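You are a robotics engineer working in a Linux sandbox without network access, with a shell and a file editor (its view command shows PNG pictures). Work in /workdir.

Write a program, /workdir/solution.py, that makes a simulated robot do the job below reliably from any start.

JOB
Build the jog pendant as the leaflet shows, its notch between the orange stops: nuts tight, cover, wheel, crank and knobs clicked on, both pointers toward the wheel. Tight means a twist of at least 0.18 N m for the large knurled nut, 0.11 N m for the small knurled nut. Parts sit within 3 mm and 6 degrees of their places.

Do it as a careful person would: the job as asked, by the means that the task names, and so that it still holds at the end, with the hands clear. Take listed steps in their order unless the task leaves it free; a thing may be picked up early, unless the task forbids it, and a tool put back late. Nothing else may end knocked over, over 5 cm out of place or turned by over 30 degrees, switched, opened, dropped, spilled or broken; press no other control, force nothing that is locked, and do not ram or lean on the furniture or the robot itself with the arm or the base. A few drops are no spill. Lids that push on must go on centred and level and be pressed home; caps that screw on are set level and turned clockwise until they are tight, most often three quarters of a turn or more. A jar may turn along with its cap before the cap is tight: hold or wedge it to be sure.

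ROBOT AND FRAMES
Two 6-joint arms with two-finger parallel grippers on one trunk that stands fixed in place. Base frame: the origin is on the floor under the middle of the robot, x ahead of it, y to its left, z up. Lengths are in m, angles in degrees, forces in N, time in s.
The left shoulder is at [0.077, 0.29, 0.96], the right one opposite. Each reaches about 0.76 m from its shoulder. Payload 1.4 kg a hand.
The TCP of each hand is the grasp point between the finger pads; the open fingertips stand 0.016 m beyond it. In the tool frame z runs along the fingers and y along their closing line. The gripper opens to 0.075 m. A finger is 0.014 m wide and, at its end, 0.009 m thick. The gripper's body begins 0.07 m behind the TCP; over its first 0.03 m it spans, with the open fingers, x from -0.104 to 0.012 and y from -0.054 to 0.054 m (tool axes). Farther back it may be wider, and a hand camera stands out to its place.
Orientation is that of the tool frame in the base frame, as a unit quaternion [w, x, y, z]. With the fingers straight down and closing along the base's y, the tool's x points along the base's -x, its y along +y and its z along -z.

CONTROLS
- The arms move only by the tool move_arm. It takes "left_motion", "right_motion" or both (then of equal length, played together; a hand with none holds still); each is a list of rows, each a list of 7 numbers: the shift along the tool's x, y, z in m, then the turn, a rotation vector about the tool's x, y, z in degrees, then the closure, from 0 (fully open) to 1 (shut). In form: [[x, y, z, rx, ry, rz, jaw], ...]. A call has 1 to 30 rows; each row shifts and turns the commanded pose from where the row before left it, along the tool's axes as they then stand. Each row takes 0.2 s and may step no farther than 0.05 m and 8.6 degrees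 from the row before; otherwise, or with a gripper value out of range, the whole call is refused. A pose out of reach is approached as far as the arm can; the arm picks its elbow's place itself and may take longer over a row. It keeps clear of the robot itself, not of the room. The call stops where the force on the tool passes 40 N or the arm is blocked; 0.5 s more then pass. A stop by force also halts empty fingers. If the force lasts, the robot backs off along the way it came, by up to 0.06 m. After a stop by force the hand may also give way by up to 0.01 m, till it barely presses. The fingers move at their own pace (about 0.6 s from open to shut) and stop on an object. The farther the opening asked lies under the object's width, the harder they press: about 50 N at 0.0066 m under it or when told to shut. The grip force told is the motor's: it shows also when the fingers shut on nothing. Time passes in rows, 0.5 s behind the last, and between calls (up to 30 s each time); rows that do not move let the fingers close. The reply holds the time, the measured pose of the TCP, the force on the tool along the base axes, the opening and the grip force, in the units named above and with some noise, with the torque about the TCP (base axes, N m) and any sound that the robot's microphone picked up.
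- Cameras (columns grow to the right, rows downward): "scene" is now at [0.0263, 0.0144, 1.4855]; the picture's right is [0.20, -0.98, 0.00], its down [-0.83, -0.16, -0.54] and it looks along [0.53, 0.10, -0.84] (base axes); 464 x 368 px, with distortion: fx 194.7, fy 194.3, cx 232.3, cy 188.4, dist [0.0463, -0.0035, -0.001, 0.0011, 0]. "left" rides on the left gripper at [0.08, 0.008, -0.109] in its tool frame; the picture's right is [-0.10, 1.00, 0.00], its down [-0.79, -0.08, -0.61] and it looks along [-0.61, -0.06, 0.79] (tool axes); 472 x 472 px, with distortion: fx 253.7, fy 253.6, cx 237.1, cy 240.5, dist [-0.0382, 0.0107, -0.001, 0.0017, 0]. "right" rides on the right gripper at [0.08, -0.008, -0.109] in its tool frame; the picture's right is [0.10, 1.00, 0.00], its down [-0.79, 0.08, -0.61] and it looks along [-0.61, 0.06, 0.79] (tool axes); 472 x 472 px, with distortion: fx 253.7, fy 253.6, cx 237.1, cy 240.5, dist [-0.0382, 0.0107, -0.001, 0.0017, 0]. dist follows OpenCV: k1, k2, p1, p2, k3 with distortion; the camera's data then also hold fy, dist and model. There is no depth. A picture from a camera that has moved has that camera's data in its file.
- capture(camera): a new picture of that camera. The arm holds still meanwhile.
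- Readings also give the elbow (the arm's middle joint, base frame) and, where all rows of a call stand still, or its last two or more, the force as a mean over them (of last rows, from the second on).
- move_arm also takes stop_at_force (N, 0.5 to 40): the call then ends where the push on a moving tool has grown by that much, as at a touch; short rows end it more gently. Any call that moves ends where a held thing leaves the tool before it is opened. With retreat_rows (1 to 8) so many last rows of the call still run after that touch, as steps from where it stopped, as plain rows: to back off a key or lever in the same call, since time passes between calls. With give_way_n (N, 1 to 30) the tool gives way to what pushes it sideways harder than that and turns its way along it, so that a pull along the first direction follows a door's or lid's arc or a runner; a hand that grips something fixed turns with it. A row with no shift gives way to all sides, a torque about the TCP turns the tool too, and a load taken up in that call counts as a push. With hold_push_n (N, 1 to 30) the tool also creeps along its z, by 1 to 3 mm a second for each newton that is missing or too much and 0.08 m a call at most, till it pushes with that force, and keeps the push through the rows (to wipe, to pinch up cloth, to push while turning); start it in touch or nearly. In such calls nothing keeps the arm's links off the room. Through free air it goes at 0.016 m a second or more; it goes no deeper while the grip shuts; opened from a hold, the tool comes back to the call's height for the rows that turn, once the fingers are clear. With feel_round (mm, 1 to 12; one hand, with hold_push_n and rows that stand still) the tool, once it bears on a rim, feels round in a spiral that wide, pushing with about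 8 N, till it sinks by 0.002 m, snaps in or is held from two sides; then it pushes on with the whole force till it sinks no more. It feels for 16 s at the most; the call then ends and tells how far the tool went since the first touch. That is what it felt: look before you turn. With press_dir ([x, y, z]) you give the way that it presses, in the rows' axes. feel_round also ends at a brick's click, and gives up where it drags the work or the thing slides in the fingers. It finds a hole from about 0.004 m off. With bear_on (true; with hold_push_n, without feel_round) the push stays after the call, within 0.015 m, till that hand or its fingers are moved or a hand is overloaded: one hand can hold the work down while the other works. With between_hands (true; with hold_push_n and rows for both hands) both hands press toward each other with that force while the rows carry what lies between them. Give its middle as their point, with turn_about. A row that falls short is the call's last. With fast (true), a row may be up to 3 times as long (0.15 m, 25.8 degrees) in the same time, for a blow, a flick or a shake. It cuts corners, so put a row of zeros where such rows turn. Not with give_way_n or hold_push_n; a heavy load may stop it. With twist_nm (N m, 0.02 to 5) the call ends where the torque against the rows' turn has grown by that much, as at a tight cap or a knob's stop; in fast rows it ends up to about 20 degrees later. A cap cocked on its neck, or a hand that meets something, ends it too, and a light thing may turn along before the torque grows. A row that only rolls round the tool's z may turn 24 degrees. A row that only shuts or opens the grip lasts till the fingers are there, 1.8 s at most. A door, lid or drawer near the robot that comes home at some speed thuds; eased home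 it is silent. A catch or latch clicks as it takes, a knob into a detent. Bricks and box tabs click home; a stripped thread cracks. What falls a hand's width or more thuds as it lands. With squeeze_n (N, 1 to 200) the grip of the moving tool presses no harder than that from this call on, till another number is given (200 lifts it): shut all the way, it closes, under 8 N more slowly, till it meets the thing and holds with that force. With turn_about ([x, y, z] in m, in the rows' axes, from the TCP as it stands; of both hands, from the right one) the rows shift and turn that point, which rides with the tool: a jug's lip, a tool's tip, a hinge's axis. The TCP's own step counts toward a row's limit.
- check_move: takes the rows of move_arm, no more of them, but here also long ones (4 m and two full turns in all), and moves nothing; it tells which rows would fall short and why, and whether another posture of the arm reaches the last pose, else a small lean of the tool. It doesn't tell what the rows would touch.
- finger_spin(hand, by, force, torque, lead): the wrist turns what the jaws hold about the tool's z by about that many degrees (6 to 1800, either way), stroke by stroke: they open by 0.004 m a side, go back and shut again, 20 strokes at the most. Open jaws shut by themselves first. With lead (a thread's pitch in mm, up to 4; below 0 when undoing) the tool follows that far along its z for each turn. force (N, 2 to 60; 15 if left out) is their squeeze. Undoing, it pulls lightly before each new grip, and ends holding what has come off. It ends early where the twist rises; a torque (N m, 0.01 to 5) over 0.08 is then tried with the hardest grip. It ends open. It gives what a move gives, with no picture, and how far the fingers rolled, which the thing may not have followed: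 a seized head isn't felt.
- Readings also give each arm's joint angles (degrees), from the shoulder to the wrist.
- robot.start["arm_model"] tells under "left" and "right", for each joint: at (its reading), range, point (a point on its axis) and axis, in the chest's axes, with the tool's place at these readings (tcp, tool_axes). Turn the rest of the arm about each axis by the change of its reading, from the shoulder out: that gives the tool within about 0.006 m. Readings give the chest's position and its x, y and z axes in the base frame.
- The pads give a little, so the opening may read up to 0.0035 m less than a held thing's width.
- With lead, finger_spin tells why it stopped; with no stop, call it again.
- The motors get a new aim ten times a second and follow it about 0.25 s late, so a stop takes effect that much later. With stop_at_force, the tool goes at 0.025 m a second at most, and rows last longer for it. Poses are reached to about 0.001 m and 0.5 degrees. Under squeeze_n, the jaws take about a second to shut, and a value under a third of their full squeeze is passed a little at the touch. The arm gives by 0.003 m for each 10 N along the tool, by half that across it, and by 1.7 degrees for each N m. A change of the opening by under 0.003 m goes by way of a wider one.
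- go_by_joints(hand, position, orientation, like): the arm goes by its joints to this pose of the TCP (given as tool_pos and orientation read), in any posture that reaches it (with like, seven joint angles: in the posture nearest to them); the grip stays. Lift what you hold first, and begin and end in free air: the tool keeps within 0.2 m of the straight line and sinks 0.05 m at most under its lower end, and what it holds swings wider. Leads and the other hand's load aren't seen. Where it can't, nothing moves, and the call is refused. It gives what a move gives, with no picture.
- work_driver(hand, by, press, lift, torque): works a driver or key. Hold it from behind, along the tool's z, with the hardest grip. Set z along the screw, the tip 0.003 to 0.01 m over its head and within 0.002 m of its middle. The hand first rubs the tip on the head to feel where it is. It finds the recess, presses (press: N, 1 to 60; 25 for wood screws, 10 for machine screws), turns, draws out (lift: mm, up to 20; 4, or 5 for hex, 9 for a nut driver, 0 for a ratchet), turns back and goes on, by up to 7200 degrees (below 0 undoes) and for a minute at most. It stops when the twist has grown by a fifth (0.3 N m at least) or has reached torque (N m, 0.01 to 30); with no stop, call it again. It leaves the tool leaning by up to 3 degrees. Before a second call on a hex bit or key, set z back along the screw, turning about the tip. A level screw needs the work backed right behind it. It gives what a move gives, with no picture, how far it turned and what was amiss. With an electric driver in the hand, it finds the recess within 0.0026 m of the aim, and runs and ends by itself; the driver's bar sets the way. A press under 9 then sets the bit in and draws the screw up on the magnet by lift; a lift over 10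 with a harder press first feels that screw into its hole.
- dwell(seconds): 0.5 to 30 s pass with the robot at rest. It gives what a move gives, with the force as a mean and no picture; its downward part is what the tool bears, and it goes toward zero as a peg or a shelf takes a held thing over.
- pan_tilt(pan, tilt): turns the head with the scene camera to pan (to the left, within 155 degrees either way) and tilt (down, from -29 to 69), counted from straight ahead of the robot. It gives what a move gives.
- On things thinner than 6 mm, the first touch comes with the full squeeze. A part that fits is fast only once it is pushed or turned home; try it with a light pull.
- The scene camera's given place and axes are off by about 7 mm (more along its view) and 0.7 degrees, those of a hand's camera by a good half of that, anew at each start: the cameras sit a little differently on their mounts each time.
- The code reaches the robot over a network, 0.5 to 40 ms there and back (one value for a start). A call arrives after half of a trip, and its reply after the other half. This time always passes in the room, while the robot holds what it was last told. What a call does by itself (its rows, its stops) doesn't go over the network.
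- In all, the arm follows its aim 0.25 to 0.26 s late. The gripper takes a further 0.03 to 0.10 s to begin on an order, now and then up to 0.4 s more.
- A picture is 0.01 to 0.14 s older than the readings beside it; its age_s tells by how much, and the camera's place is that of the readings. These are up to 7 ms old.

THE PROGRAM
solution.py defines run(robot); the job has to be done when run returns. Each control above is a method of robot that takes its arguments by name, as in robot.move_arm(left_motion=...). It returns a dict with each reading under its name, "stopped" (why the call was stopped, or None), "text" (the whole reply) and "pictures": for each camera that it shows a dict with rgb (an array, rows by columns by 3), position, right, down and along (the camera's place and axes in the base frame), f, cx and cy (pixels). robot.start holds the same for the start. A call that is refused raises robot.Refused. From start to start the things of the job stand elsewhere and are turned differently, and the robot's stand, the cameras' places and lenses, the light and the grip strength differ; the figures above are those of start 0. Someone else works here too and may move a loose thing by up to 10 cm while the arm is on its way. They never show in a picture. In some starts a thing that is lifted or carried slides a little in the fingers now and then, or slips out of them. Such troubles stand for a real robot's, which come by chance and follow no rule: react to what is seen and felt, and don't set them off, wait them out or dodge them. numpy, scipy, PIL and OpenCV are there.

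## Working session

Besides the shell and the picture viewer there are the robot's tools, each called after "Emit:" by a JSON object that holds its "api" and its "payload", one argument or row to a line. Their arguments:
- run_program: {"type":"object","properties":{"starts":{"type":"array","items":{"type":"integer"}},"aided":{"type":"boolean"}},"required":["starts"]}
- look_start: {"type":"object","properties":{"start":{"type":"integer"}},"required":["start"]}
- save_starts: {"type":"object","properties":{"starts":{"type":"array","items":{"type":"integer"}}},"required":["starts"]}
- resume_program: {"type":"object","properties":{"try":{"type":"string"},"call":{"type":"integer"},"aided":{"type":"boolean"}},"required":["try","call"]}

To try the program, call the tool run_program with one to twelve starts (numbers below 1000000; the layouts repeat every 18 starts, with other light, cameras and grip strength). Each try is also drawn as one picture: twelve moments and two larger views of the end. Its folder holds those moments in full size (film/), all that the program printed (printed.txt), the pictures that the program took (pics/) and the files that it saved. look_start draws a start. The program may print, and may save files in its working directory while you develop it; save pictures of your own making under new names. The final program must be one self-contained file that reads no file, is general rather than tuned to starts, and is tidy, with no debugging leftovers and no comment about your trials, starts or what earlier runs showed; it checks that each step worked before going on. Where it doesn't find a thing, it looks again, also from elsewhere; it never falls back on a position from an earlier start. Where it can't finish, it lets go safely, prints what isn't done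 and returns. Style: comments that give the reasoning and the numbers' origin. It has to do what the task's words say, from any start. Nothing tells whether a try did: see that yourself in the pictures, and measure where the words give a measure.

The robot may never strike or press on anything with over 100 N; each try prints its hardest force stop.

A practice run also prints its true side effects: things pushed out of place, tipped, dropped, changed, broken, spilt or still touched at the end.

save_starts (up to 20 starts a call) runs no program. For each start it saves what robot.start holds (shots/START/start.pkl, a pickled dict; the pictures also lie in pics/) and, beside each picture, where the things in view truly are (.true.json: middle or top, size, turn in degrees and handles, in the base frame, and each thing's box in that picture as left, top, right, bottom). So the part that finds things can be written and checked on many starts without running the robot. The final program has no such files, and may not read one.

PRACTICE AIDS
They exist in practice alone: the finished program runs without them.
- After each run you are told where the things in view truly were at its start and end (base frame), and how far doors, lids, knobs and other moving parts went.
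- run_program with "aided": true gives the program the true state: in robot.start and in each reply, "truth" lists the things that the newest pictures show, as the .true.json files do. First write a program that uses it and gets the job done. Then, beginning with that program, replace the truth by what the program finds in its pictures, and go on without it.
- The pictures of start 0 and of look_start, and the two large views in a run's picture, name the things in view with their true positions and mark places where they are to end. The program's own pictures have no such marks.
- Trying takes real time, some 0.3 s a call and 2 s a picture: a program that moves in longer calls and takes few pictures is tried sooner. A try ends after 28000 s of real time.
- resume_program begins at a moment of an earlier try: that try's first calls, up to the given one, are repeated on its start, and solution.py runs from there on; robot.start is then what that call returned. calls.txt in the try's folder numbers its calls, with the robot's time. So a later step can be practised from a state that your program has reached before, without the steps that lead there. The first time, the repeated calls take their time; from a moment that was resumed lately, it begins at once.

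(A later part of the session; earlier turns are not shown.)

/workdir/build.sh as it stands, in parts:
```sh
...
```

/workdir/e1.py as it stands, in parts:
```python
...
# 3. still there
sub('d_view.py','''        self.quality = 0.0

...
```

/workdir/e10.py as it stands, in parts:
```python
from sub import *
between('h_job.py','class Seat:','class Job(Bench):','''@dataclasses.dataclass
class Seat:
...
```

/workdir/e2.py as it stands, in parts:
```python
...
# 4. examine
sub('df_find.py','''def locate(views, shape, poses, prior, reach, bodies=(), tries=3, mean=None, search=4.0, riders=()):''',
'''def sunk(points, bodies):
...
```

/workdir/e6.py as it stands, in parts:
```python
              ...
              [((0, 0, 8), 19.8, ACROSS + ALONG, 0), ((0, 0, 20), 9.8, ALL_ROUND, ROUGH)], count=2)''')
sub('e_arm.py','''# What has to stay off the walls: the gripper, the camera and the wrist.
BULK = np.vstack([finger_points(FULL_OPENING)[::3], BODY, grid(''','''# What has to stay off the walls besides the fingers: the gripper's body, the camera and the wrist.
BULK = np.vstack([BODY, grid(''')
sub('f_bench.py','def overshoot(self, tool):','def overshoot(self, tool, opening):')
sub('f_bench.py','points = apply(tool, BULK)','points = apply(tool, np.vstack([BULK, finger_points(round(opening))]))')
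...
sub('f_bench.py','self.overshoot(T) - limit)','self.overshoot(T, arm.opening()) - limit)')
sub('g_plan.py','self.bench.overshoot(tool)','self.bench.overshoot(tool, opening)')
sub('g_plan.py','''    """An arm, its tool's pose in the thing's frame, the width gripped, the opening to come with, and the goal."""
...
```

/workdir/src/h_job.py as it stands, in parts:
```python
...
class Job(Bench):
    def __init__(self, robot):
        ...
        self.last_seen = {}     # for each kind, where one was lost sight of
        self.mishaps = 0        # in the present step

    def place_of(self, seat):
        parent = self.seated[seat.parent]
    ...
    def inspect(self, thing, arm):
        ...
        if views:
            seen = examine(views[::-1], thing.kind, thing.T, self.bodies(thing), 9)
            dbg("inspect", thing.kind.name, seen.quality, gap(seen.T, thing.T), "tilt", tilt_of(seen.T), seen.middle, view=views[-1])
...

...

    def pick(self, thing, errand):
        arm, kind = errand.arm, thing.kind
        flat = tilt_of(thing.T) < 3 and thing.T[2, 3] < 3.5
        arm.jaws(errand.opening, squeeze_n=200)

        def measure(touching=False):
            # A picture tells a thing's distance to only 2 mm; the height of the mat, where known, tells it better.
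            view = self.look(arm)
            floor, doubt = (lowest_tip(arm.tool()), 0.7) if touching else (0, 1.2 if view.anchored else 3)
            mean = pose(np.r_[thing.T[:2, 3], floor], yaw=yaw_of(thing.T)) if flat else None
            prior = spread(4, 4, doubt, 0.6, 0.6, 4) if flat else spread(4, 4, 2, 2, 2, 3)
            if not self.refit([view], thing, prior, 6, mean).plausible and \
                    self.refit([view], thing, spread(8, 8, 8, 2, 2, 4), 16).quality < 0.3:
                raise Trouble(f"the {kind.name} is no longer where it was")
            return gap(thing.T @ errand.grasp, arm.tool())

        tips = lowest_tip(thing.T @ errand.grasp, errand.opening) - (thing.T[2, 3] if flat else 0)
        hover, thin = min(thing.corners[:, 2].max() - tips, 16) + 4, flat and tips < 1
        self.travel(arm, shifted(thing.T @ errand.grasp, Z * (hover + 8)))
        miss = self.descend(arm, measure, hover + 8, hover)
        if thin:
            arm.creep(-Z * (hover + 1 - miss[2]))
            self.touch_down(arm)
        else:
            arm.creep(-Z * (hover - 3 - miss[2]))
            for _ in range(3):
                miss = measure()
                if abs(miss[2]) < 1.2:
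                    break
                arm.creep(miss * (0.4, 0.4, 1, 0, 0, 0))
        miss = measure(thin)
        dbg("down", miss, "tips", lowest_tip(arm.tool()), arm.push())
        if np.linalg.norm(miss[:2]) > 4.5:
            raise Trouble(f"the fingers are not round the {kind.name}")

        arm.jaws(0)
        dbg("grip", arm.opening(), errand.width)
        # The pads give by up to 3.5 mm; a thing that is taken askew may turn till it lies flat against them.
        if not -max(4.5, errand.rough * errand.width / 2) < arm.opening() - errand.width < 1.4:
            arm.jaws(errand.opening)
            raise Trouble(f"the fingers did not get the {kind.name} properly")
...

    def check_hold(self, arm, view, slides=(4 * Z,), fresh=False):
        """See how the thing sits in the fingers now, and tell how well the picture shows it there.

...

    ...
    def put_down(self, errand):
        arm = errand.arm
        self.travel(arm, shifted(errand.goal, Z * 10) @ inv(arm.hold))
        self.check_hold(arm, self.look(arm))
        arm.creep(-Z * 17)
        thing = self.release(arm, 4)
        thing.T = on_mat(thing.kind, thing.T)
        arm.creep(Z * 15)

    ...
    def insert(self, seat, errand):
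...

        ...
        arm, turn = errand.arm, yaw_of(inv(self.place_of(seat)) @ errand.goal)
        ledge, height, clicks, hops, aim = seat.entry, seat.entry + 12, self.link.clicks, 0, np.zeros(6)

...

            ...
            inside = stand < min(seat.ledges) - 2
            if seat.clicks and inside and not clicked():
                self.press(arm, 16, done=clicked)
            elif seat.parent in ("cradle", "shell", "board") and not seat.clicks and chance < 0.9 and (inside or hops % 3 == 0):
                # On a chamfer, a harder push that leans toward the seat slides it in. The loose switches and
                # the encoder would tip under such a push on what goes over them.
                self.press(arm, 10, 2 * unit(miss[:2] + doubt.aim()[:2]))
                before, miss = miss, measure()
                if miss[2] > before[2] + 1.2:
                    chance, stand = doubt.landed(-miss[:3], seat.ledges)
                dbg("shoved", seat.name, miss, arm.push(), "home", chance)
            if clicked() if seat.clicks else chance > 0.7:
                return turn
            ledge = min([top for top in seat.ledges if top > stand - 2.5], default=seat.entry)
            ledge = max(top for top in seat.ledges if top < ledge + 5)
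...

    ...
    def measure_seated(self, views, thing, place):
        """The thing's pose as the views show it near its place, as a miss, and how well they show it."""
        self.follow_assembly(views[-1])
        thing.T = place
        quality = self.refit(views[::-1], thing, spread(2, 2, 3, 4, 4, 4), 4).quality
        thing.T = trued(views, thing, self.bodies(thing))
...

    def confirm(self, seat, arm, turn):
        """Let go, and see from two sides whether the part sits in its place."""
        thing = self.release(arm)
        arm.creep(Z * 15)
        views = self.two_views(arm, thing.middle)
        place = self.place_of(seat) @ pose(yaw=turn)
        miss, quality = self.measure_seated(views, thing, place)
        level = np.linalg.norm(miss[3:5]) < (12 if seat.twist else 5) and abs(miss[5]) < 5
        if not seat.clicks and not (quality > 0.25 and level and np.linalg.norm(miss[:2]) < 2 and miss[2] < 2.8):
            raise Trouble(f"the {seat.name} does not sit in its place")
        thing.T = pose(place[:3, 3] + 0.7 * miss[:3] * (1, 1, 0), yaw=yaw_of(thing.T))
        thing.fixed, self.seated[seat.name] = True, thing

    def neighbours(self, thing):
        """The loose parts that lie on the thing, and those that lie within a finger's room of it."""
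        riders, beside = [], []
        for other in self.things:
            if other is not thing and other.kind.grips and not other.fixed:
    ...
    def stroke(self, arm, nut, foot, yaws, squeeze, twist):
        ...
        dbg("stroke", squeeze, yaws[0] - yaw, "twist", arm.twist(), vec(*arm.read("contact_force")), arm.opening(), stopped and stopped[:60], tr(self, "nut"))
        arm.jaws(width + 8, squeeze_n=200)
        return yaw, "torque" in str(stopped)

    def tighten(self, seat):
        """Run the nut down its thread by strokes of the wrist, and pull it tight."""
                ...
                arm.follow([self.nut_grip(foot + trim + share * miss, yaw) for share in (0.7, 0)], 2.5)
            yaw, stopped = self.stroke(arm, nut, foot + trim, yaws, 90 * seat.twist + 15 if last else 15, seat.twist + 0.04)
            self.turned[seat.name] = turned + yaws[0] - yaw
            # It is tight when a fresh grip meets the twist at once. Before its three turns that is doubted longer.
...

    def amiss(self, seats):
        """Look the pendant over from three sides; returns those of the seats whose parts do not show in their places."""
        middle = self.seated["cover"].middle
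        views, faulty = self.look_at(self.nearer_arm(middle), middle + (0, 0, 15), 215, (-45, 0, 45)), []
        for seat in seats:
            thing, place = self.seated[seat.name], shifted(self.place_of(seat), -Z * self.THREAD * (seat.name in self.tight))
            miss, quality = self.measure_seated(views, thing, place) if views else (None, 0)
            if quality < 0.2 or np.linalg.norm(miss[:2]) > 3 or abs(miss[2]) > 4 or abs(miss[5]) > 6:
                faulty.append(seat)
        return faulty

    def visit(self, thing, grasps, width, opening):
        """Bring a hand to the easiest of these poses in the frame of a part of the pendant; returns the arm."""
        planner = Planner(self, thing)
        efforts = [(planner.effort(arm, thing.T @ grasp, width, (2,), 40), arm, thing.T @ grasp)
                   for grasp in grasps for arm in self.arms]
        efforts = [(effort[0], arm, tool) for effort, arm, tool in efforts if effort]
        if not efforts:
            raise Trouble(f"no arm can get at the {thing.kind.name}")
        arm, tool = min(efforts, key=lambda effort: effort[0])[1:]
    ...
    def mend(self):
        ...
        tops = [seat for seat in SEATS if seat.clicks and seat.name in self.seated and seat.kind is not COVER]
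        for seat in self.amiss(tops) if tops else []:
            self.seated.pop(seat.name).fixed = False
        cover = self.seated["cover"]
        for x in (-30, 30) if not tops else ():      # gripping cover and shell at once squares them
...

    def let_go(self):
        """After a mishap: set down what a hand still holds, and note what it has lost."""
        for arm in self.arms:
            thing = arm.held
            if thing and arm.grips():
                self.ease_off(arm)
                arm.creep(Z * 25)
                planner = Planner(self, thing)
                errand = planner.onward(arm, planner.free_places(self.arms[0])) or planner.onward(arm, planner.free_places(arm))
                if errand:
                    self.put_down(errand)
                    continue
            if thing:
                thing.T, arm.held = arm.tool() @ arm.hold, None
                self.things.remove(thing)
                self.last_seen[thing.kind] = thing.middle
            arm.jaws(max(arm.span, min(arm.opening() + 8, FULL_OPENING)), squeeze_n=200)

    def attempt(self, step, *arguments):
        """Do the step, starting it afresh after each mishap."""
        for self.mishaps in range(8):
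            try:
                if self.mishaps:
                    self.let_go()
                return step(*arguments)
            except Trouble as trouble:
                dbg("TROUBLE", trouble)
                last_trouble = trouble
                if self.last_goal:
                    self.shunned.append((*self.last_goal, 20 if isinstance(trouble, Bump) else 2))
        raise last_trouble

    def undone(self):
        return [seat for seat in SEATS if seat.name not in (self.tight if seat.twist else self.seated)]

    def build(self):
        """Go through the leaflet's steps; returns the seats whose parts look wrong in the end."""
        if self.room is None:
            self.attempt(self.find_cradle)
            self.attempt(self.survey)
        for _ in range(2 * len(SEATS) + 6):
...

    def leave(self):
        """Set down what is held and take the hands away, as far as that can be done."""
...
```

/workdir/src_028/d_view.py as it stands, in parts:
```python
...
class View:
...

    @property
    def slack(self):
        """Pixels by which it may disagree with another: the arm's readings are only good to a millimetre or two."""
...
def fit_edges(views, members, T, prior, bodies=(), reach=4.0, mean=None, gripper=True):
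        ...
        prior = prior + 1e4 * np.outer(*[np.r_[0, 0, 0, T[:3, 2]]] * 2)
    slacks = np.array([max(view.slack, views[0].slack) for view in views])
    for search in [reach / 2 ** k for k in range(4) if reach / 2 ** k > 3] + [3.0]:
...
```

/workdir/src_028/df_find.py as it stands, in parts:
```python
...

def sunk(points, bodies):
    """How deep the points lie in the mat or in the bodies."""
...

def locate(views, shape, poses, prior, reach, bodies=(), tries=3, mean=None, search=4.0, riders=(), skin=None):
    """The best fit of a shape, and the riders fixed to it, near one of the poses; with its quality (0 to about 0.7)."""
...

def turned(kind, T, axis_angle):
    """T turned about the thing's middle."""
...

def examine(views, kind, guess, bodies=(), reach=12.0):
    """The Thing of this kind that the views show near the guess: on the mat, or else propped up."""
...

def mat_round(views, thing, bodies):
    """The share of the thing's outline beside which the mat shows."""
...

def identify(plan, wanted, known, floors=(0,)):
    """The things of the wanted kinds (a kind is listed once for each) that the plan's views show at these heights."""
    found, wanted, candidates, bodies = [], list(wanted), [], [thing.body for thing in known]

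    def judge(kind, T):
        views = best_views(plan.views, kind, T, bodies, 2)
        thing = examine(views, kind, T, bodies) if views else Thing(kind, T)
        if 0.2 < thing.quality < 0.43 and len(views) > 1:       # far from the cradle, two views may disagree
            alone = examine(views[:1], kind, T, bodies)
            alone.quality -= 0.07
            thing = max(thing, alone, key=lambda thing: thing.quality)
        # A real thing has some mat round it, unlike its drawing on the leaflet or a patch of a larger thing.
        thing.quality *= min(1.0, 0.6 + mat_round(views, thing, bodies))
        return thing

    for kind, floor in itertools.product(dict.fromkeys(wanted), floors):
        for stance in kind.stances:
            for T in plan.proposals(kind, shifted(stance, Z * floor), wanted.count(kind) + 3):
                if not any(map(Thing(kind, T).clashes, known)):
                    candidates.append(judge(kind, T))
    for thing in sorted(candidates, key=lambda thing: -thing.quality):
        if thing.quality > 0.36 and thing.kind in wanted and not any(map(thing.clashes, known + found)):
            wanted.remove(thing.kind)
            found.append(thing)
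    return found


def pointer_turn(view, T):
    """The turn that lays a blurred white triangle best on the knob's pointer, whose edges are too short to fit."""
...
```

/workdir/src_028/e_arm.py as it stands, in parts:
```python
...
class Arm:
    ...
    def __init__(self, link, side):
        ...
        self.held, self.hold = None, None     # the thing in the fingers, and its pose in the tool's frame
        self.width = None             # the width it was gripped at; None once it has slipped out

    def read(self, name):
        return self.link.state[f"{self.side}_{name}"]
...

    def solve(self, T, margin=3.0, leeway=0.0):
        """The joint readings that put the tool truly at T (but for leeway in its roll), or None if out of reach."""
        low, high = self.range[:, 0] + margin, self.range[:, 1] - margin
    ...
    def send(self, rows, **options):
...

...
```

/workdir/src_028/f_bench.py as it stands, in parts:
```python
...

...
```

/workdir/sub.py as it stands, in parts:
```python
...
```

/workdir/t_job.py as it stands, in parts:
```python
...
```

```bash
cd /workdir && cat > e11.py <<'EOF'
from sub import *
# --- examine / identify
between('df_find.py','def examine(','def mat_round(','''def leaning(kind, T, most):
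    """The pose leant every way by up to the most, in steps that move the thing's rim by 6 to 10 mm."""
    steps = np.clip(600 / np.ptp(kind.shape.corners, axis=0)[1::-1] * 2, 7, 12)
    leans = grid(*[np.arange(-min(4, most // step), min(4, most // step) + 1) * step for step in steps], [0])
    return [turned(kind, T, rot(Z * yaw_of(T)) @ lean) for lean in leans if 0 < np.linalg.norm(lean) <= most]


def examine(views, kind, guess, bodies=(), reach=12.0, thorough=False):
    """The Thing of this kind that the views show near the guess: on the mat, or else propped up.

    A thorough look tries more poses, and takes the bodies for all that the thing could be propped on.
    """
    def best_of(poses, prior, tries=3, views=views, search=4):
        fit = locate(views, kind.shape, poses, prior, reach, bodies, tries, search=search,
                     skin=kind.skin if kind.may_lean or thorough else None)
        if prior is PROPPED:
            skin = apply(fit.T, kind.skin)
            afloat = (tilt_of(fit.T) > 5 or skin[:, 2].min() > 3) and sunk(skin, bodies, mat=False) < -4
            fit.quality -= 0.015 + thorough * afloat * (0.05 if kind.radius > 25 else 0.15)     # a large one may hide it
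        return fit

    def turns_of(T):
        if kind.turn == 0 and tilt_of(T) < 45:
            return [T]
        yaws = np.arange(0, kind.turn if tilt_of(T) < 45 else 360, 180 if kind.radius > 50 else 15)
        return [turned(kind, T, Z * (yaw + d)) for yaw in yaws for d in ((-4, 0, 4) if kind.radius > 50 else (0,))]

    def best():
        return max(flat + propped, key=lambda fit: fit.quality)

    stance = min(kind.stances, key=lambda stance: abs(tilt_of(stance) - tilt_of(guess)))
    poses, propped = [on_mat(kind, T) for T in turns_of(pose(guess[:3, 3], yaw=yaw_of(guess)) @ pose(R=stance[:3, :3]))], []
    flat = [best_of(poses, FLAT)]
    if 0.2 < flat[0].quality < 0.45 and len(views) > 1:       # far from the cradle, two views may disagree
        flat.append(best_of(poses, FLAT, views=views[:1]))
        flat[1].quality -= 0.07
    if abs(tilt_of(guess) - tilt_of(stance)) > 3 or np.abs(on_mat(kind, guess) - guess).max() > 3.5:
        propped.append(best_of([guess] if kind.may_lean or thorough else turns_of(guess), PROPPED))
    if best().quality > 0.15 and (kind.may_lean or thorough and best().quality < 0.5) and tilt_of(stance) < 45:
        base = best().T if best().quality > 0.3 else guess
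        level = pose(base[:3, 3], yaw=yaw_of(base))
        leant = [T for flip in range(0, 181 if kind.radius > 50 and thorough else 1, 180)
                 for T in leaning(kind, level @ pose(yaw=flip), 50 if thorough else 36)]
        propped.append(best_of([shifted(on_mat(kind, level), Z * z) for z in (8, 13, 17)], PROPPED))
        propped.append(best_of([on_mat(kind, T) for T in leant] + leant * int(level[2, 3] > 10), PROPPED, 5, search=6))
    # What seems to lie a little inside its support is nearer to the camera than it looks.
    fit = best()
    nearer = unit(views[0].eye - fit.T[:3, 3]) * np.clip(sunk(apply(fit.T, kind.skin), bodies), 0, 3) * (fit in propped)
    return Thing(kind, shifted(fit.T, nearer), fit.quality)


''')
between('df_find.py','def sunk(','def locate(','''def sunk(points, bodies, mat=True):
    """How deep the points lie in the bodies or in the mat; negative if clear of them."""
    return -min([points[:, 2].min() if mat else 99] + [shape.distance(apply(inv(T), points)).min() for shape, T in bodies])


''')
between('df_find.py','def identify(','def pointer_turn(','''def identify(plan, wanted, known, floors=(0,)):
    """The things of the wanted kinds (a kind is listed once for each) that the plan's views show at these heights."""
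    found, wanted, candidates, bodies = [], list(wanted), [], [thing.body for thing in known]

    def judge(kind, T, thorough=False):
        views = best_views(plan.views, kind, T, bodies, 2)
        thing = examine(views, kind, T, bodies, thorough=thorough) if views else Thing(kind, T)
        # A real thing has some mat round it, unlike its drawing on the leaflet or a patch of a larger thing.
        thing.quality *= min(1.0, 0.6 + mat_round(views, thing, bodies) + 0.4 * thorough * (thing.middle[2] > 25))
        return thing

    for kind in dict.fromkeys(wanted):
        guesses = [T for floor, stance in itertools.product(floors, kind.stances)
                   for T in plan.proposals(kind, shifted(stance, Z * floor), wanted.count(kind) + 3)]
        judged = [judge(kind, T) for T in guesses if len(floors) > 1 or not any(map(Thing(kind, T).clashes, known))]
        judged.sort(key=lambda thing: -thing.quality)
        if len(floors) > 1 and kind.grips:      # it is a stray, which may lie anyhow
            judged = [judge(kind, thing.T, True) for thing in judged[:3] if thing.quality > 0.15]
        candidates += judged
    for thing in sorted(candidates, key=lambda thing: -thing.quality):
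        if thing.quality > 0.36 and thing.kind in wanted and not any(map(thing.clashes, known + found)):
            wanted.remove(thing.kind)
            found.append(thing)
    return found


''')
sub('h_job.py','seen = examine(views[::-1], thing.kind, thing.T, self.bodies(thing), 9)','seen = examine(views[::-1], thing.kind, thing.T, self.bodies(thing), 9, thorough=True)')
EOF
cp -r src src_029a; python3 e11.py && ./build.sh t_job.py && cat > q19.py <<'EOF'
# replay all inspects offline against truth: q19.py pattern
from cmp import *
import re,time
tot=[]
for d in sorted(glob.glob('/workdir/runs/'+sys.argv[1])):
    run=d.split('/')[-1]; R=load_rec(run); C=cradle_of(R); L=open(d+'/log.txt').read().split('\n'); seen=set()
    for l in L:
        m=re.search(r'inspect (.*?) (-?\d\.\d\d) .*tilt (\S+) \[(.*?)\] #(\d+)',l)
        if not m: continue
        kind=KN[m.group(1)]; i=int(m.group(5)); mid=vec(*map(float,m.group(4).split()))
        key=(kind.name,*np.round(mid/8))
        if key in seen: continue
        seen.add(key)
        v=getview(R,i); views=[v,getview(R,i-1)]
        for w in views: w.anchored=any(('look l' in a or 'look r' in a) and float(re.search(r'q=(\S+)',a).group(1))>0.44 and b.endswith('#%d'%w.index) for a,b in zip(L,L[1:]))
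        j=min([j for j in range(len(v.named)) if v.named[j][0]==kind.name],key=lambda j:np.linalg.norm(v.named[j][1][:3,3]-mid))
        t0=time.time(); th=examine(views,kind,v.named[j][1],v.things[:j]+v.things[j+1:],9,True); dt=time.time()-t0
        tr=[(apply(inv(C),np.array(t['centre'])*1000),t) for t in R['caps'][i-1][2].get('truth',[]) if NAMES.get(t['name']) is kind]
        if not tr: continue
        p,t=min(tr,key=lambda x:np.linalg.norm(x[0]-mid)); c=kind.shape.corners; e=apply(th.T,(c.min(0)*[1,1,0]+c.max(0))/2)-p
        bad=abs(tilt_of(th.T)-t['tilt'])>4 or abs(e[2])>3.5 or np.linalg.norm(e[:2])>5 or th.quality<0.36 or abs(float(m.group(3))-t['tilt'])>4
        tot.append(dt)
        if bad: print(run[4:],kind.name,'#',i,'old q',m.group(2),'tilt',m.group(3),'| new q %.2f tilt %.1f true %d'%(th.quality,tilt_of(th.T),t['tilt']),'err',e.round(),'yaw',round(wrap(yaw_of(th.T)-t['yaw']-90)),'%.1fs'%dt,flush=True)
print(len(tot),np.mean(tot),np.max(tot))
EOF
python3 q19.py '028_start[024]' > /tmp/a.txt 2>&1 & python3 q19.py '028_start[91]*' > /tmp/b.txt 2>&1; wait; cat /tmp/a.txt /tmp/b.txt
```

```text
start0 front cover # 232 old q 0.36 tilt 1.43 | new q 0.59 tilt 35.1 true 36 err [ 0. -1.  0.] yaw 0 3.7s
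start2 back shell # 34 old q 0.55 tilt 0.55 | new q 0.55 tilt 0.5 true 0 err [-2.  5.  1.] yaw 0 0.5s
start2 back shell # 47 old q 0.58 tilt 0.42 | new q 0.58 tilt 0.4 true 0 err [-2.  5.  1.] yaw 0 0.5s
start2 circuit board # 66 old q 0.53 tilt 0.71 | new q 0.53 tilt 0.5 true 0 err [ 1.  5. -1.] yaw 0 2.9s
start2 circuit board # 70 old q 0.12 tilt 1.22 | new q 0.12 tilt 0.6 true 0 err [-4. 84. -0.] yaw 179 0.4s
start4 circuit board # 70 old q 0.42 tilt 7.02 | new q 0.41 tilt 0.7 true 0 err [ -0.   6. -10.] yaw -1 3.4s
start4 cable gland # 169 old q 0.36 tilt 0.23 | new q 0.45 tilt 0.2 true 0 err [-1.  6. -0.] yaw 0 1.0s
start4 small nut # 329 old q 0.07 tilt 0.16 | new q 0.06 tilt 0.1 true 0 err [8. 4. 1.] yaw 33 0.2s
start4 large nut # 404 old q 0.47 tilt 14.95 | new q 0.55 tilt 0.0 true 0 err [3. 0. 0.] yaw 17 0.7s
40 0.8466181993484497 3.6922607421875
start10 rotary switch # 117 old q 0.42 tilt 0.27 | new q 0.44 tilt 0.1 true 0 err [1. 6. 1.] yaw 90 1.2s
start11 circuit board # 68 old q 0.56 tilt 15.05 | new q 0.55 tilt 14.9 true 16 err [-3.  5.  0.] yaw 0 3.3s
start11 rotary switch # 91 old q 0.40 tilt 0.29 | new q 0.55 tilt 0.1 true 0 err [3. 4. 1.] yaw 90 0.3s
start11 cable gland # 186 old q 0.51 tilt 0.59 | new q 0.51 tilt 0.1 true 0 err [-2.  6.  1.] yaw 1 0.4s
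start9 rotary switch # 103 old q 0.35 tilt 0.37 | new q 0.42 tilt 0.1 true 0 err [-1.  5. -0.] yaw 93 0.8s
start9 small nut # 319 old q 0.18 tilt 0.70 | new q 0.18 tilt 0.0 true 24 err [ -6.  17. -28.] yaw -22 0.7s
start9 small nut # 326 old q 0.44 tilt 13.55 | new q 0.55 tilt 9.6 true 0 err [-63. 108.  13.] yaw 10 0.8s
start9 small nut # 328 old q 0.51 tilt 13.54 | new q 0.52 tilt 8.0 true 24 err [ -50. -116.   -7.] yaw -22 1.0s
start9 small nut # 344 old q 0.48 tilt 24.73 | new q 0.47 tilt 14.8 true 24 err [ -49. -115.   -8.] yaw -20 1.1s
start9 small nut # 358 old q 0.19 tilt 26.69 | new q 0.33 tilt 63.9 true 24 err [ -63. -112.  -20.] yaw -5 1.2s
60 0.8954853773117065 5.535004615783691
```

```bash
cd /workdir && cat > e12.py <<'EOF'
from sub import *
between('df_find.py','    def best_of(poses, prior, tries=3, views=views','    def turns_of(T):','''    def best_of(poses, prior, tries=3, search=4):
        skin = kind.skin if kind.may_lean or thorough else None
        fit = locate(views, kind.shape, poses, prior, reach, bodies, tries, search=search, skin=skin)
        if 0.2 < fit.quality < 0.45 and not all(view.anchored for view in views[:2]):       # then two may disagree
            alone = locate(views[:1], kind.shape, poses if prior is FLAT else [fit.T], prior, reach, bodies, skin=skin)
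            alone.quality -= 0.07
            fit = max(fit, alone, key=lambda fit: fit.quality)
        if prior is PROPPED:
            skin = apply(fit.T, kind.skin)
            afloat = (tilt_of(fit.T) > 5 or skin[:, 2].min() > 3) and sunk(skin, bodies, mat=False) < -4
            fit.quality -= 0.015 + thorough * afloat * (0.04 if kind.radius > 25 else 0.15)     # a large one may hide it
        return fit

''')
sub('df_find.py','''    if 0.2 < flat[0].quality < 0.45 and len(views) > 1:       # far from the cradle, two views may disagree
        flat.append(best_of(poses, FLAT, views=views[:1]))
        flat[1].quality -= 0.07
''','')
sub('df_find.py','flat = [best_of(poses, FLAT)]','flat = best_of(poses, FLAT)')
sub('df_find.py','max(flat + propped, key','max([flat] + propped, key')
sub('df_find.py','(fit in propped)','(fit is not flat)')
EOF
python3 e12.py; python3 q19.py '028_start[024]' > /tmp/a.txt 2>&1 & python3 q19.py '028_start[91]*' > /tmp/b.txt 2>&1; wait; cat /tmp/a.txt /tmp/b.txt | grep -v "start9 small"; W=170 ./lg 028_start4 150 200 "look|>>" | head -24
```

```text
start0 front cover # 232 old q 0.36 tilt 1.43 | new q 0.59 tilt 35.1 true 36 err [ 0. -1.  0.] yaw 0 2.8s
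start2 back shell # 34 old q 0.55 tilt 0.55 | new q 0.55 tilt 0.5 true 0 err [-2.  5.  1.] yaw 0 0.5s
start2 back shell # 47 old q 0.58 tilt 0.42 | new q 0.58 tilt 0.4 true 0 err [-2.  5.  1.] yaw 0 0.5s
start2 circuit board # 66 old q 0.53 tilt 0.71 | new q 0.53 tilt 0.5 true 0 err [ 1.  5. -1.] yaw 0 3.0s
start2 circuit board # 70 old q 0.12 tilt 1.22 | new q 0.12 tilt 0.6 true 0 err [-4. 84. -0.] yaw 179 0.4s
start4 circuit board # 70 old q 0.42 tilt 7.02 | new q 0.42 tilt 1.6 true 0 err [-2.  5. -4.] yaw -1 5.2s
start4 cable gland # 169 old q 0.36 tilt 0.23 | new q 0.45 tilt 0.2 true 0 err [-1.  6. -0.] yaw 0 1.4s
start4 small nut # 329 old q 0.07 tilt 0.16 | new q 0.06 tilt 0.1 true 0 err [8. 4. 1.] yaw 33 0.2s
start4 large nut # 404 old q 0.47 tilt 14.95 | new q 0.38 tilt 0.1 true 0 err [ 7. -4.  5.] yaw 17 1.0s
40 0.9134599268436432 5.190943479537964
start10 rotary switch # 117 old q 0.42 tilt 0.27 | new q 0.44 tilt 0.1 true 0 err [1. 6. 1.] yaw 90 0.9s
start11 circuit board # 68 old q 0.56 tilt 15.05 | new q 0.55 tilt 14.9 true 16 err [-3.  5.  0.] yaw 0 3.2s
start11 rotary switch # 91 old q 0.40 tilt 0.29 | new q 0.55 tilt 0.1 true 0 err [3. 4. 1.] yaw 90 0.4s
start11 cable gland # 186 old q 0.51 tilt 0.59 | new q 0.51 tilt 0.1 true 0 err [-2.  6.  1.] yaw 1 0.4s
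start9 rotary switch # 103 old q 0.35 tilt 0.37 | new q 0.42 tilt 0.1 true 0 err [-1.  5. -0.] yaw 93 1.0s
60 0.9010991454124451 5.628902196884155
151 220s hold 0.65 0.00 [0 0 0 0.0 0 0.0] open 56.80 #63
151 220s offset True [0 0 14.3]
151 220s descend 11.60 [0.9 1.1 0.4 0 -0.2 0.1]
153 222s hold 0.65 0.00 [0 0 0 0 0.0 0.0] open 56.80 #64
153 222s offset True [0 0 14.3]
153 222s descend 11.60 [0.8 1.1 0.7 -0.2 -0.1 0.1]
156 226s hold 0.65 0.00 [-0.1 0 0.1 0 -0.1 -0.0] open 56.80 #65
156 226s offset True [0 0 14.3]
156 226s landed shell 0 [-0.3 -0.3 -0.4 0 0.2 -0.1] 0.80
158 227s hold 0.65 0.00 [0 0 0 0.0 0 -0.0] open 56.80 #66
158 227s offset True [0 0 14.3]
158 227s entered shell 0 [-0.3 -0.3 -0.3 0.1 0.2 -0.1] 2.80
168 243s refit back shell 0.65 [0.4 0.5 14.5] q=0.65 n=1351 #68
168 243s seated back shell 0.65 [0.4 0.5 0.2 0.6 0 0.0] [0.4 0.5 14.5] [True, True] #68
168 243s DONE shell 0 
172 249s inspect circuit board 0.42 [-2.5 0.4 -2.5 -7.6 -0.6 0.3] tilt 7.02 [19.3 277.3 21.4] #70
172 249s direct 0.29
172 249s errand board left 0.29 yaw 4.71 lean 0.00 open 37.80
175 256s refit circuit board 0.62 [19.8 276.8 14.0] q=0.62 n=665 #71
175 256s descend 27.74 [1.9 -3.9 5.5 6.7 0.5 -0.5]
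177 258s refit circuit board 0.62 [18.8 276.6 14.2] q=0.62 n=685 #72
177 258s descend 19.74 [0 -0.1 0.6 1.2 0.1 -0.0]
179 261s refit circuit board 0.64 [19.0 277.1 14.0] q=0.64 n=646 #73
181 262s refit circuit board 0.64 [19.0 277.0 14.2] q=0.64 n=634 #74
```

```bash
cd /workdir && cat > e13.py <<'EOF'
from sub import *
between('d_view.py','    @property\n    def slack(self):','    @property\n    def eye','''    def slack(self, point):
        """Pixels by which it may disagree with another there: the arm's readings are only good to 2 mm."""
        return np.clip(np.linalg.norm(point[:2]) / 50 - 1.5, 0.3, 2.5) if self.anchored else 2.5

''')
sub('d_view.py','slacks = np.array([max(view.slack, views[0].slack) for view in views])','slacks = np.array([max(view.slack(T[:3, 3]), views[0].slack(T[:3, 3])) for view in views])')
sub('df_find.py','if 0.2 < fit.quality < 0.45 and not all(view.anchored for view in views[:2]):       # then two may disagree','if 0.15 < fit.quality < 0.45 and any(view.slack(guess[:3, 3]) > 1 for view in views[1:]):       # they may disagree')
EOF
python3 e13.py; python3 q19.py '028_start[024]' > /tmp/a.txt 2>&1 & python3 q19.py '028_start[91]*' > /tmp/b.txt 2>&1; wait; cat /tmp/a.txt /tmp/b.txt | grep -v "start9 small"
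```

```text
start0 front cover # 232 old q 0.36 tilt 1.43 | new q 0.59 tilt 35.1 true 36 err [ 0. -1.  0.] yaw 0 3.2s
start2 back shell # 34 old q 0.55 tilt 0.55 | new q 0.56 tilt 0.5 true 0 err [-2.  5.  1.] yaw 0 0.5s
start2 back shell # 47 old q 0.58 tilt 0.42 | new q 0.58 tilt 0.4 true 0 err [-2.  5.  1.] yaw 0 0.5s
start2 circuit board # 66 old q 0.53 tilt 0.71 | new q 0.54 tilt 0.6 true 0 err [ 1.  5. -1.] yaw 0 2.8s
start2 circuit board # 70 old q 0.12 tilt 1.22 | new q 0.12 tilt 0.6 true 0 err [-4. 84. -0.] yaw 179 0.4s
start4 circuit board # 70 old q 0.42 tilt 7.02 | new q 0.42 tilt 1.5 true 0 err [-2.  5. -4.] yaw -1 5.4s
start4 cable gland # 169 old q 0.36 tilt 0.23 | new q 0.45 tilt 0.2 true 0 err [-1.  6. -0.] yaw 0 1.3s
start4 small nut # 329 old q 0.07 tilt 0.16 | new q 0.07 tilt 0.1 true 0 err [8. 4. 1.] yaw 33 0.2s
start4 large nut # 404 old q 0.47 tilt 14.95 | new q 0.55 tilt 0.0 true 0 err [3. 0. 0.] yaw 17 1.0s
40 0.9338995814323425 5.447010517120361
start10 rotary switch # 113 old q 0.46 tilt 0.42 | new q 0.47 tilt 0.7 true 0 err [1. 6. 0.] yaw 0 1.0s
start10 rotary switch # 117 old q 0.42 tilt 0.27 | new q 0.44 tilt 0.1 true 0 err [1. 6. 1.] yaw 90 1.0s
start11 circuit board # 68 old q 0.56 tilt 15.05 | new q 0.56 tilt 14.9 true 16 err [-3.  5.  0.] yaw 0 3.5s
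start11 rotary switch # 91 old q 0.40 tilt 0.29 | new q 0.55 tilt 0.1 true 0 err [3. 4. 1.] yaw 90 0.4s
start11 cable gland # 186 old q 0.51 tilt 0.59 | new q 0.51 tilt 0.1 true 0 err [-2.  6.  1.] yaw 1 0.5s
start9 rotary switch # 103 old q 0.35 tilt 0.37 | new q 0.42 tilt 0.1 true 0 err [-1.  5. -0.] yaw 93 1.2s
60 0.9491003314654033 5.6777873039245605
```

```bash
cd /workdir && cat > e14.py <<'EOF'
from sub import *
# --- elbow
sub('e_arm.py','''        self.width = None             # the width it was gripped at; None once it has slipped out
''','''        self.width = None             # the width it was gripped at; None once it has slipped out
        self.bend = 25.0              # the least bend of the elbow
''')
sub('e_arm.py','def solve(self, T, margin=3.0, leeway=0.0):','def solve(self, T, margin=3.0, leeway=0.0, bend=0.0):')
sub('e_arm.py','''        # A nearly straight elbow sags and answers badly; one bent by 150 degrees brings the hand against the body.
        low[2], high[2] = low[2] + 17 + margin, 143 - margin
''','''        # A nearly straight elbow sags and answers badly; one bent by 150 degrees brings the hand against the body.
        low[2], high[2] = max(bend, self.bend + 2 * margin), 143 - margin
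''')
sub('e_arm.py','''                self.width = None if "left the tool" in reply["stopped"] else self.width
''','''                self.width = None if "left the tool" in reply["stopped"] else self.width
                if "force" in reply["stopped"] and self.command[2] < 42:
                    # The straighter the arm, the more its joints' friction passes for a force on the tool.
                    self.bend = np.clip(self.command[2] + 3, self.bend, 38)
''')
sub('e_arm.py','def within_reach(self, goal, most=120):','def within_reach(self, goal, most=120, bend=0.0):')
sub('e_arm.py','q = self.solve(shifted(goal, inward * pull), margin=0.5, leeway=8)','q = self.solve(shifted(goal, inward * pull), 0.5, 8, bend)')
sub('f_bench.py','self.misgivings(arm, tool) < 10 and','self.misgivings(arm, tool) < 5 and')
sub('f_bench.py','> 15 and arm.solve(tool) is not None:','> 15 and arm.solve(tool, bend=42) is not None:')
sub('f_bench.py','''        return arm.within_reach(shifted(tool, vec(0, sideways, max(0.0, level - self.hand(arm, tool)[:, 2].min()))))''',
'''        up, bend = max(0.0, level - self.hand(arm, tool)[:, 2].min()), min(44, arm.within_reach(tool)[1][2] - 1)
        return arm.within_reach(shifted(tool, vec(0, sideways, up)), bend=bend)''')
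sub('g_plan.py','(max(0, 45 - q[2]) / 20) ** 2','(max(0, 55 - q[2]) / 11) ** 2')

# --- levelled
sub('df_find.py','''def turned(kind, T, axis_angle):''','''def levelled(kind, T):
    """The nearest pose in which the thing lies on the mat without a prop."""
    up = min(kind.stances, key=lambda stance: abs(tilt_of(stance) - tilt_of(T)))[2, :3]
    return on_mat(kind, pose(T[:3, 3], swing(T[:3, :3] @ up, Z) @ T[:3, :3]))


def lies_flat(kind, T):
    off = gap(levelled(kind, T), T)
    return abs(off[2]) < 3.5 and np.linalg.norm(off[3:]) < 3


def turned(kind, T, axis_angle):''')
between('df_find.py','    stance = min(kind.stances, key=lambda stance: abs(tilt_of(stance) - tilt_of(guess)))','        base = best().T','''    flat, propped = best_of(turns_of(levelled(kind, guess)), FLAT), []
    if not lies_flat(kind, guess):
        propped.append(best_of([guess] if kind.may_lean or thorough else turns_of(guess), PROPPED))
    if best().quality > 0.15 and (kind.may_lean or thorough and best().quality < 0.5) and tilt_of(flat.T) < 45:
''')

# --- pick
between('h_job.py','    def pick(self, thing, errand):','    def check_hold(','''    def pick(self, thing, errand):
        arm, kind = errand.arm, thing.kind

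        def measure(touching=False):
            # A picture tells a thing's distance to only 2 mm; the height of the mat, where known, tells it better.
            view, flat = self.look(arm), lies_flat(kind, thing.T)
            floor, doubt = (lowest_tip(arm.tool()), 0.7) if touching else (0, 1.2 if view.anchored else 3)
            mean = shifted(levelled(kind, thing.T), Z * floor) if flat else None
            prior = spread(4, 4, doubt, 0.6, 0.6, 4) if flat else spread(4, 4, 2, 2, 2, 3)
            if not self.refit([view], thing, prior, 6, mean).plausible and \\
                    self.refit([view], thing, spread(8, 8, 8, 2, 2, 4), 16).quality < 0.3:
                raise Trouble(f"the {kind.name} is no longer where it was")
            return gap(thing.T @ errand.grasp, arm.tool())

        arm.jaws(errand.opening, squeeze_n=200)
        tips = lowest_tip(thing.T @ errand.grasp, errand.opening)
        hover, clear = min(thing.corners[:, 2].max() - tips, 16) + 4, tips - thing.corners[:, 2].min()
        self.travel(arm, shifted(thing.T @ errand.grasp, Z * (hover + 8)))
        miss = self.descend(arm, measure, hover + 8, hover)
        thin = lies_flat(kind, thing.T) and (clear < 1 or kind.grips[0][0][2] < 1)
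        if thin:
            arm.creep(-Z * (hover + 1 - miss[2]))
            self.touch_down(arm)
            miss = measure(True)
        else:
            # Friction holds the arm up to 5 mm behind its command, so the height is always come at from above.
            arm.creep(-Z * (hover - 3 - miss[2]))
            for k in range(5):
                miss = measure()
                if -1.8 - 0.2 * k < miss[2] < 1.4 + 0.2 * k or k == 4:
                    break
                rise = 12 * (miss[2] > 0)
                arm.creep(miss * (0.4, 0.4, 0, 0, 0, 0) + np.r_[Z * rise, 0, 0, 0], Z * (miss[2] * (1.2 if rise else 0.8) - rise))
        dbg("down", miss, "tips", lowest_tip(arm.tool()), arm.push())
        if np.linalg.norm(miss[:2]) > 4.5 or abs(miss[2]) > (6 if thin else 4):
            raise Trouble(f"the fingers are not round the {kind.name}")

        before = arm.tool()
        arm.jaws(0)
        dbg("grip", arm.opening(), errand.width)
        # The pads give by up to 3.5 mm; a thing that is taken askew may turn till it lies flat against them.
        if not -max(4.5, errand.rough * errand.width / 2) < arm.opening() - errand.width < 1.4 + 4 * errand.rough:
            arm.jaws(errand.opening)
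            raise Trouble(f"the fingers did not get the {kind.name} properly")
        hold = inv(arm.tool()) @ thing.T
        arm.held, arm.hold = thing, shifted(hold, -Y * apply(hold, apply(errand.grasp, Z * TIP))[1])
        arm.width = min(errand.width, arm.opening() + 3.5)
        # As the fingers shut, they may take the thing with them as the arm settles, or squeeze it out sideways.
        self.check_hold(arm, self.look(arm), (gap(arm.tool(), before)[:3], 1.5 * cross(before[:3, 1], Z)), fresh=True)
        arm.creep(Z * (10 + 9 * thin))
        if self.check_hold(arm, self.look(arm), (), fresh=True) < 0.28 and not errand.rough:
            raise Trouble(f"the {kind.name} does not sit in the fingers as it should")

''')
sub('h_job.py','''        self.travel(arm, shifted(errand.goal, Z * 10) @ inv(arm.hold))
        self.check_hold(arm, self.look(arm))
        arm.creep(-Z * 17)
        thing = self.release(arm, 4)
        thing.T = on_mat(thing.kind, thing.T)
''','''        self.travel(arm, shifted(errand.goal, Z * 12) @ inv(arm.hold))
        self.check_hold(arm, self.look(arm))
        arm.creep(-Z * 14)
        self.touch_down(arm)
        thing = self.release(arm, 4)
        thing.T = levelled(thing.kind, thing.T)
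''')

# --- insert
sub('h_job.py','''        view = self.look(arm)
        self.check_hold(arm, view)
        self.follow_assembly(view)
''','''        view = self.look(arm)
        self.blind = self.blind + 1 if self.check_hold(arm, view) < 0.25 else 0
        if self.blind > 3:
            self.blind = 0
            raise Trouble(f"the {seat.name} no longer shows where the fingers held it")
        self.follow_assembly(view)
''')
sub('h_job.py','''        self.mishaps = 0        # in the present step
''','''        self.mishaps = 0        # in the present step
        self.blind = 0          # pictures in a row that did not show the held part
''')
between('h_job.py','            if seat.clicks and inside and not clicked():','                before, miss = miss, measure()','''            if seat.clicks and inside and not clicked():
                self.press(arm, 16, done=clicked)
                presses += 1
            elif not seat.clicks and seat.parent in ("cradle", "shell", "board") and \\
                    (inside or hops % 3 == 0) and (chance < 0.9 or seat.entry < 6):
                # On a chamfer, a harder push that leans toward the seat slides it in. On a low rim, a part that is
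                # nearer to the camera than it seems looks as if it were home, so the push leans that way as well.
                # The loose switches and encoder would tip under such a push on what goes over them.
                self.press(arm, 10, 2 * unit(miss[:2] + doubt.aim()[:2] + 0.6 * unit(sight[:2])))
''')
sub('h_job.py','''            if clicked() if seat.clicks else chance > 0.7:
                return turn
''','''            if clicked() if seat.clicks else chance > 0.75:
                return turn
            if presses > 3:
                break
''')
sub('h_job.py','ledge, height, clicks, hops, aim = seat.entry, seat.entry + 12, self.link.clicks, 0, np.zeros(6)','ledge, height, clicks, hops, presses, aim = seat.entry, seat.entry + 12, self.link.clicks, 0, 0, np.zeros(6)')

# --- confirm
between('h_job.py','    def confirm(self, seat, arm, turn):','    def neighbours(','''    def confirm(self, seat, arm, turn):
        """Let go, and see from two sides whether the part sits in its place; in doubt, from two more."""
        thing = self.release(arm)
        arm.creep(Z * 15)
        place = self.place_of(seat) @ pose(yaw=turn)
        for least in (0.44, 0.38):      # a part that is seated scores 0.48 or more, one that is tipped about 0.3
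            views = self.two_views(arm, place[:3, 3] + thing.kind.middle) if least > 0.4 else \\
                self.look_at(arm, thing.middle, 200, (-20, 25))
            miss, quality = self.measure_seated(views, thing, self.place_of(seat) @ pose(yaw=turn))
            level = np.linalg.norm(miss[3:5]) < (12 if seat.twist else 7) and abs(miss[5]) < 5
            if seat.clicks or quality > least and level and np.linalg.norm(miss[:2]) < 2 and miss[2] < 2.8:
                thing.T = pose(self.place_of(seat)[:3, 3] + 0.7 * miss[:3] * (1, 1, 0), yaw=yaw_of(thing.T))
                thing.fixed, self.seated[seat.name] = True, thing
                return
        raise Trouble(f"the {seat.name} does not sit in its place")

''')
sub('h_job.py','''        """The thing's pose as the views show it near its place, as a miss, and how well they show it."""
''','''        """The thing's pose as the views show it near its place, as a miss, and how well they show it."""
        if not views:
            raise Trouble(f"the {thing.kind.name} cannot be looked at")
''')

# --- tighten
sub('h_job.py','''            yaw, stopped = self.stroke(arm, nut, foot + trim, yaws, 90 * seat.twist + 15 if last else 15, seat.twist + 0.04)
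''','''            # The nut gets what is asked or a little less, so nearly half as much again is asked.
            yaw, stopped = self.stroke(arm, nut, foot + trim, yaws, 90 * seat.twist + 17 if last else 15, 1.3 * seat.twist + 0.027)
''')
sub('h_job.py','''        arm.jaws(width + 8, squeeze_n=200)
        return yaw,''','''        arm.jaws(width + 8, squeeze_n=200)
        if self.sprung():
            raise Trouble("a part has sprung off")
        return yaw,''')

# --- amiss / whole
between('h_job.py','    def amiss(self, seats):','    def visit(','''    def amiss(self, seats):
        """Look the pendant over from three sides; returns those of the seats whose parts do not show in their places."""
        views, faulty = self.look_at(self.nearer_arm(Z), Z * 50, 215, (-45, 0, 45)), []
        for seat in seats:
            thing, place = self.seated[seat.name], shifted(self.place_of(seat), -Z * self.THREAD * (seat.name in self.tight))
            if seat.kind.turn < 360:
                place = pose(place[:3, 3], yaw=yaw_of(thing.T))
            miss, quality = self.measure_seated(views, thing, place)
            if quality < 0.36 or np.linalg.norm(miss[:2]) > 3 or abs(miss[2]) > 4 or abs(miss[5]) > 6:
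                faulty.append(seat)
            else:
                thing.T = pose(place[:3, 3] + 0.7 * miss[:3] * (1, 1, 0), yaw=yaw_of(thing.T))
        return faulty

    def unseat(self, seats):
        for seat in seats:
            self.seated.pop(seat.name).fixed = False

''')
sub('h_job.py','''        for seat in self.amiss(tops) if tops else []:
            self.seated.pop(seat.name).fixed = False
''','''        self.unseat(self.amiss(tops) if tops else [])
''')
between('h_job.py','    def let_go(self):','    def leave(self):','''    def let_go(self):
        """After a mishap: set down what a hand still holds, and note what it has lost."""
        for arm in self.arms:
            thing = arm.held
            if thing and arm.grips():
                with contextlib.suppress(Trouble):      # where it can't go straight up, it travels from where it is
                    self.ease_off(arm)
                    arm.creep(Z * 25)
                planner = Planner(self, thing)
                errand = planner.onward(arm, planner.free_places(self.arms[0])) or planner.onward(arm, planner.free_places(arm))
                if errand:
                    self.put_down(errand)
                    continue
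            if thing:
                thing.T, arm.held = arm.tool() @ arm.hold, None
                self.things.remove(thing)
                self.last_seen[thing.kind] = thing.middle
            arm.jaws(max(arm.span, min(arm.opening() + 8, FULL_OPENING)), squeeze_n=200)

    def attempt(self, step, *arguments):
        """Do the step, starting it afresh after each mishap."""
        for self.mishaps in range(10):
            try:
                if self.mishaps:
                    self.let_go()
                return step(*arguments)
            except Trouble as trouble:
                dbg("TROUBLE", trouble)
                last_trouble = trouble
                if self.last_goal:
                    self.shunned.append((*self.last_goal, 8 if isinstance(trouble, Bump) else 2))
        raise last_trouble

    def undone(self):
        return [seat for seat in SEATS if seat.name not in (self.tight if seat.twist else self.seated)]

    def advance(self):
        """Do what is due next."""
        if self.sprung():
            return self.mend()
        seat = self.undone()[0]
        if seat.kind is COVER and self.mishaps:       # what is under it may be in its way
            self.unseat(self.amiss(SEATS[2:6]))
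            seat = self.undone()[0]
        (self.tighten if seat.name in self.seated else self.mount)(seat)
        checkpoint(self, seat.name + (" tight" if seat.name in self.tight else " on"))
        dbg("DONE", seat.name, self.link.clicks, tr(self, "nut", "cover", "knob", "wheel", "crank"))

    def build(self):
        """Go through the leaflet's steps; returns the seats whose parts look wrong in the end."""
        if self.room is None:
            self.attempt(self.find_cradle)
            self.attempt(self.survey)
        for _ in range(3 * len(SEATS)):
            if self.undone() or self.sprung():
                self.attempt(self.advance)
        showing = [seat for seat in SEATS[5:] if seat.name in self.seated and seat.kind is not LARGE_NUT]
        return self.attempt(self.amiss, showing)

''')
EOF
python3 e14.py && ./build.sh t_job.py && grep -h " seated " runs/028_start11/log.txt | tail -11 | cut -c1-120; cat q9.py
```

```text
1571 2306s seated crank 0.51 [-0.6 0.7 0.1 1.9 1.3 0.0] [44.4 -14.3 66.0] [True, True] #558
1577 2315s seated cable gland 0.56 [-0.6 -0.1 -1.6 -0.0 -3.5 -0.0] [-85.8 -0.1 17.5] [True, True, True] #561
1577 2315s seated front cover 0.65 [-0.1 0.4 -0.1 1.2 0.1 -0.1] [-0.5 0.3 32.4] [True, True, True] #561
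1577 2315s seated scale ring 0.45 [0.6 -0.5 3.6 -1.0 -5.1 -0.0] [46.2 -0.5 48.9] [True, True, True] #561
1577 2315s seated small nut 0.71 [-0.0 -0.1 2.4 -3.1 1.6 0.0] [-44.7 -0.2 47.9] [True, True, True] #561
1577 2315s seated small nut 0.71 [0.6 -0.0 2.3 -3.5 -3.9 0.0] [-10.3 -0.2 47.9] [True, True, True] #561
1577 2315s seated large nut 0.00 [0.0 0.0 0.0 0.0 0.0 0.0] [45.6 -0.0 51.3] [True, True, True] #561
1577 2315s seated hand wheel 0.53 [-0.2 0.1 0.4 0.2 -0.6 -2.5] [45.4 0.1 60.6] [True, True, True] #561
1577 2315s seated knob 0.71 [0.8 0.3 0.3 -1.3 -1.8 0.2] [-43.9 0.2 54.7] [True, True, True] #561
1577 2315s seated knob 0.71 [-0.5 0.7 0.5 0.3 3.3 0.1] [-11.4 0.5 54.9] [True, True, True] #561
1577 2315s seated crank 0.53 [0.0 -0.0 0.8 -0.2 1.0 0.0] [44.8 -14.9 67.1] [True, True, True] #561
from q8 import *
from layouts import layout
b,R=load('027_start0'); room,edges,mat=b.room,b.edges,b.mat
for s in range(int(sys.argv[1]),18,2):
    L=layout(s); st=pickle.load(open(f'shots/{s}/start.pkl','rb')); c=[t for t in L if 'cradle' in t['name']]
    C=pose(np.r_[pickle.load(open('cradles.pkl','rb'))[s],740]); j=Job(Fake(R['log'][0][2])); j.room,j.edges,j.mat=room,edges,mat
    for a in j.arms: a.base=inv(C)
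    j.things+=[Thing(NAMES[t['name']],truth_T(t,C)) for t in L if 'cradle' not in t['name']]
    for t in j.things[1:]:
        if t.T[2,3]<2.5: t.T[2,3]=0
    out=[]
    for t in j.things[1:]:
        p=t.middle
        if t.kind.grips and (abs(p[1])>270 or p[0]>150 or p[0]<-90 and abs(p[1])>200):
            e=Planner(j,t).aside(j.arms[0]); arm=j.nearer_arm(p-40*Y); v=[j.vantage(arm,p,205+t.kind.radius/2,k) is not None for k in (-35,35)]
            if not e or e.cost>6 or not all(v): out.append(f"{t.kind.name} {p[:2].round()} yaw {yaw_of(t.T):.0f} cost {e and round(e.cost,1)} v{sum(v)}")
    print(s,len(j.things),'missing',[k.name for k in j.missing()],'|',' ; '.join(out),flush=True)
```

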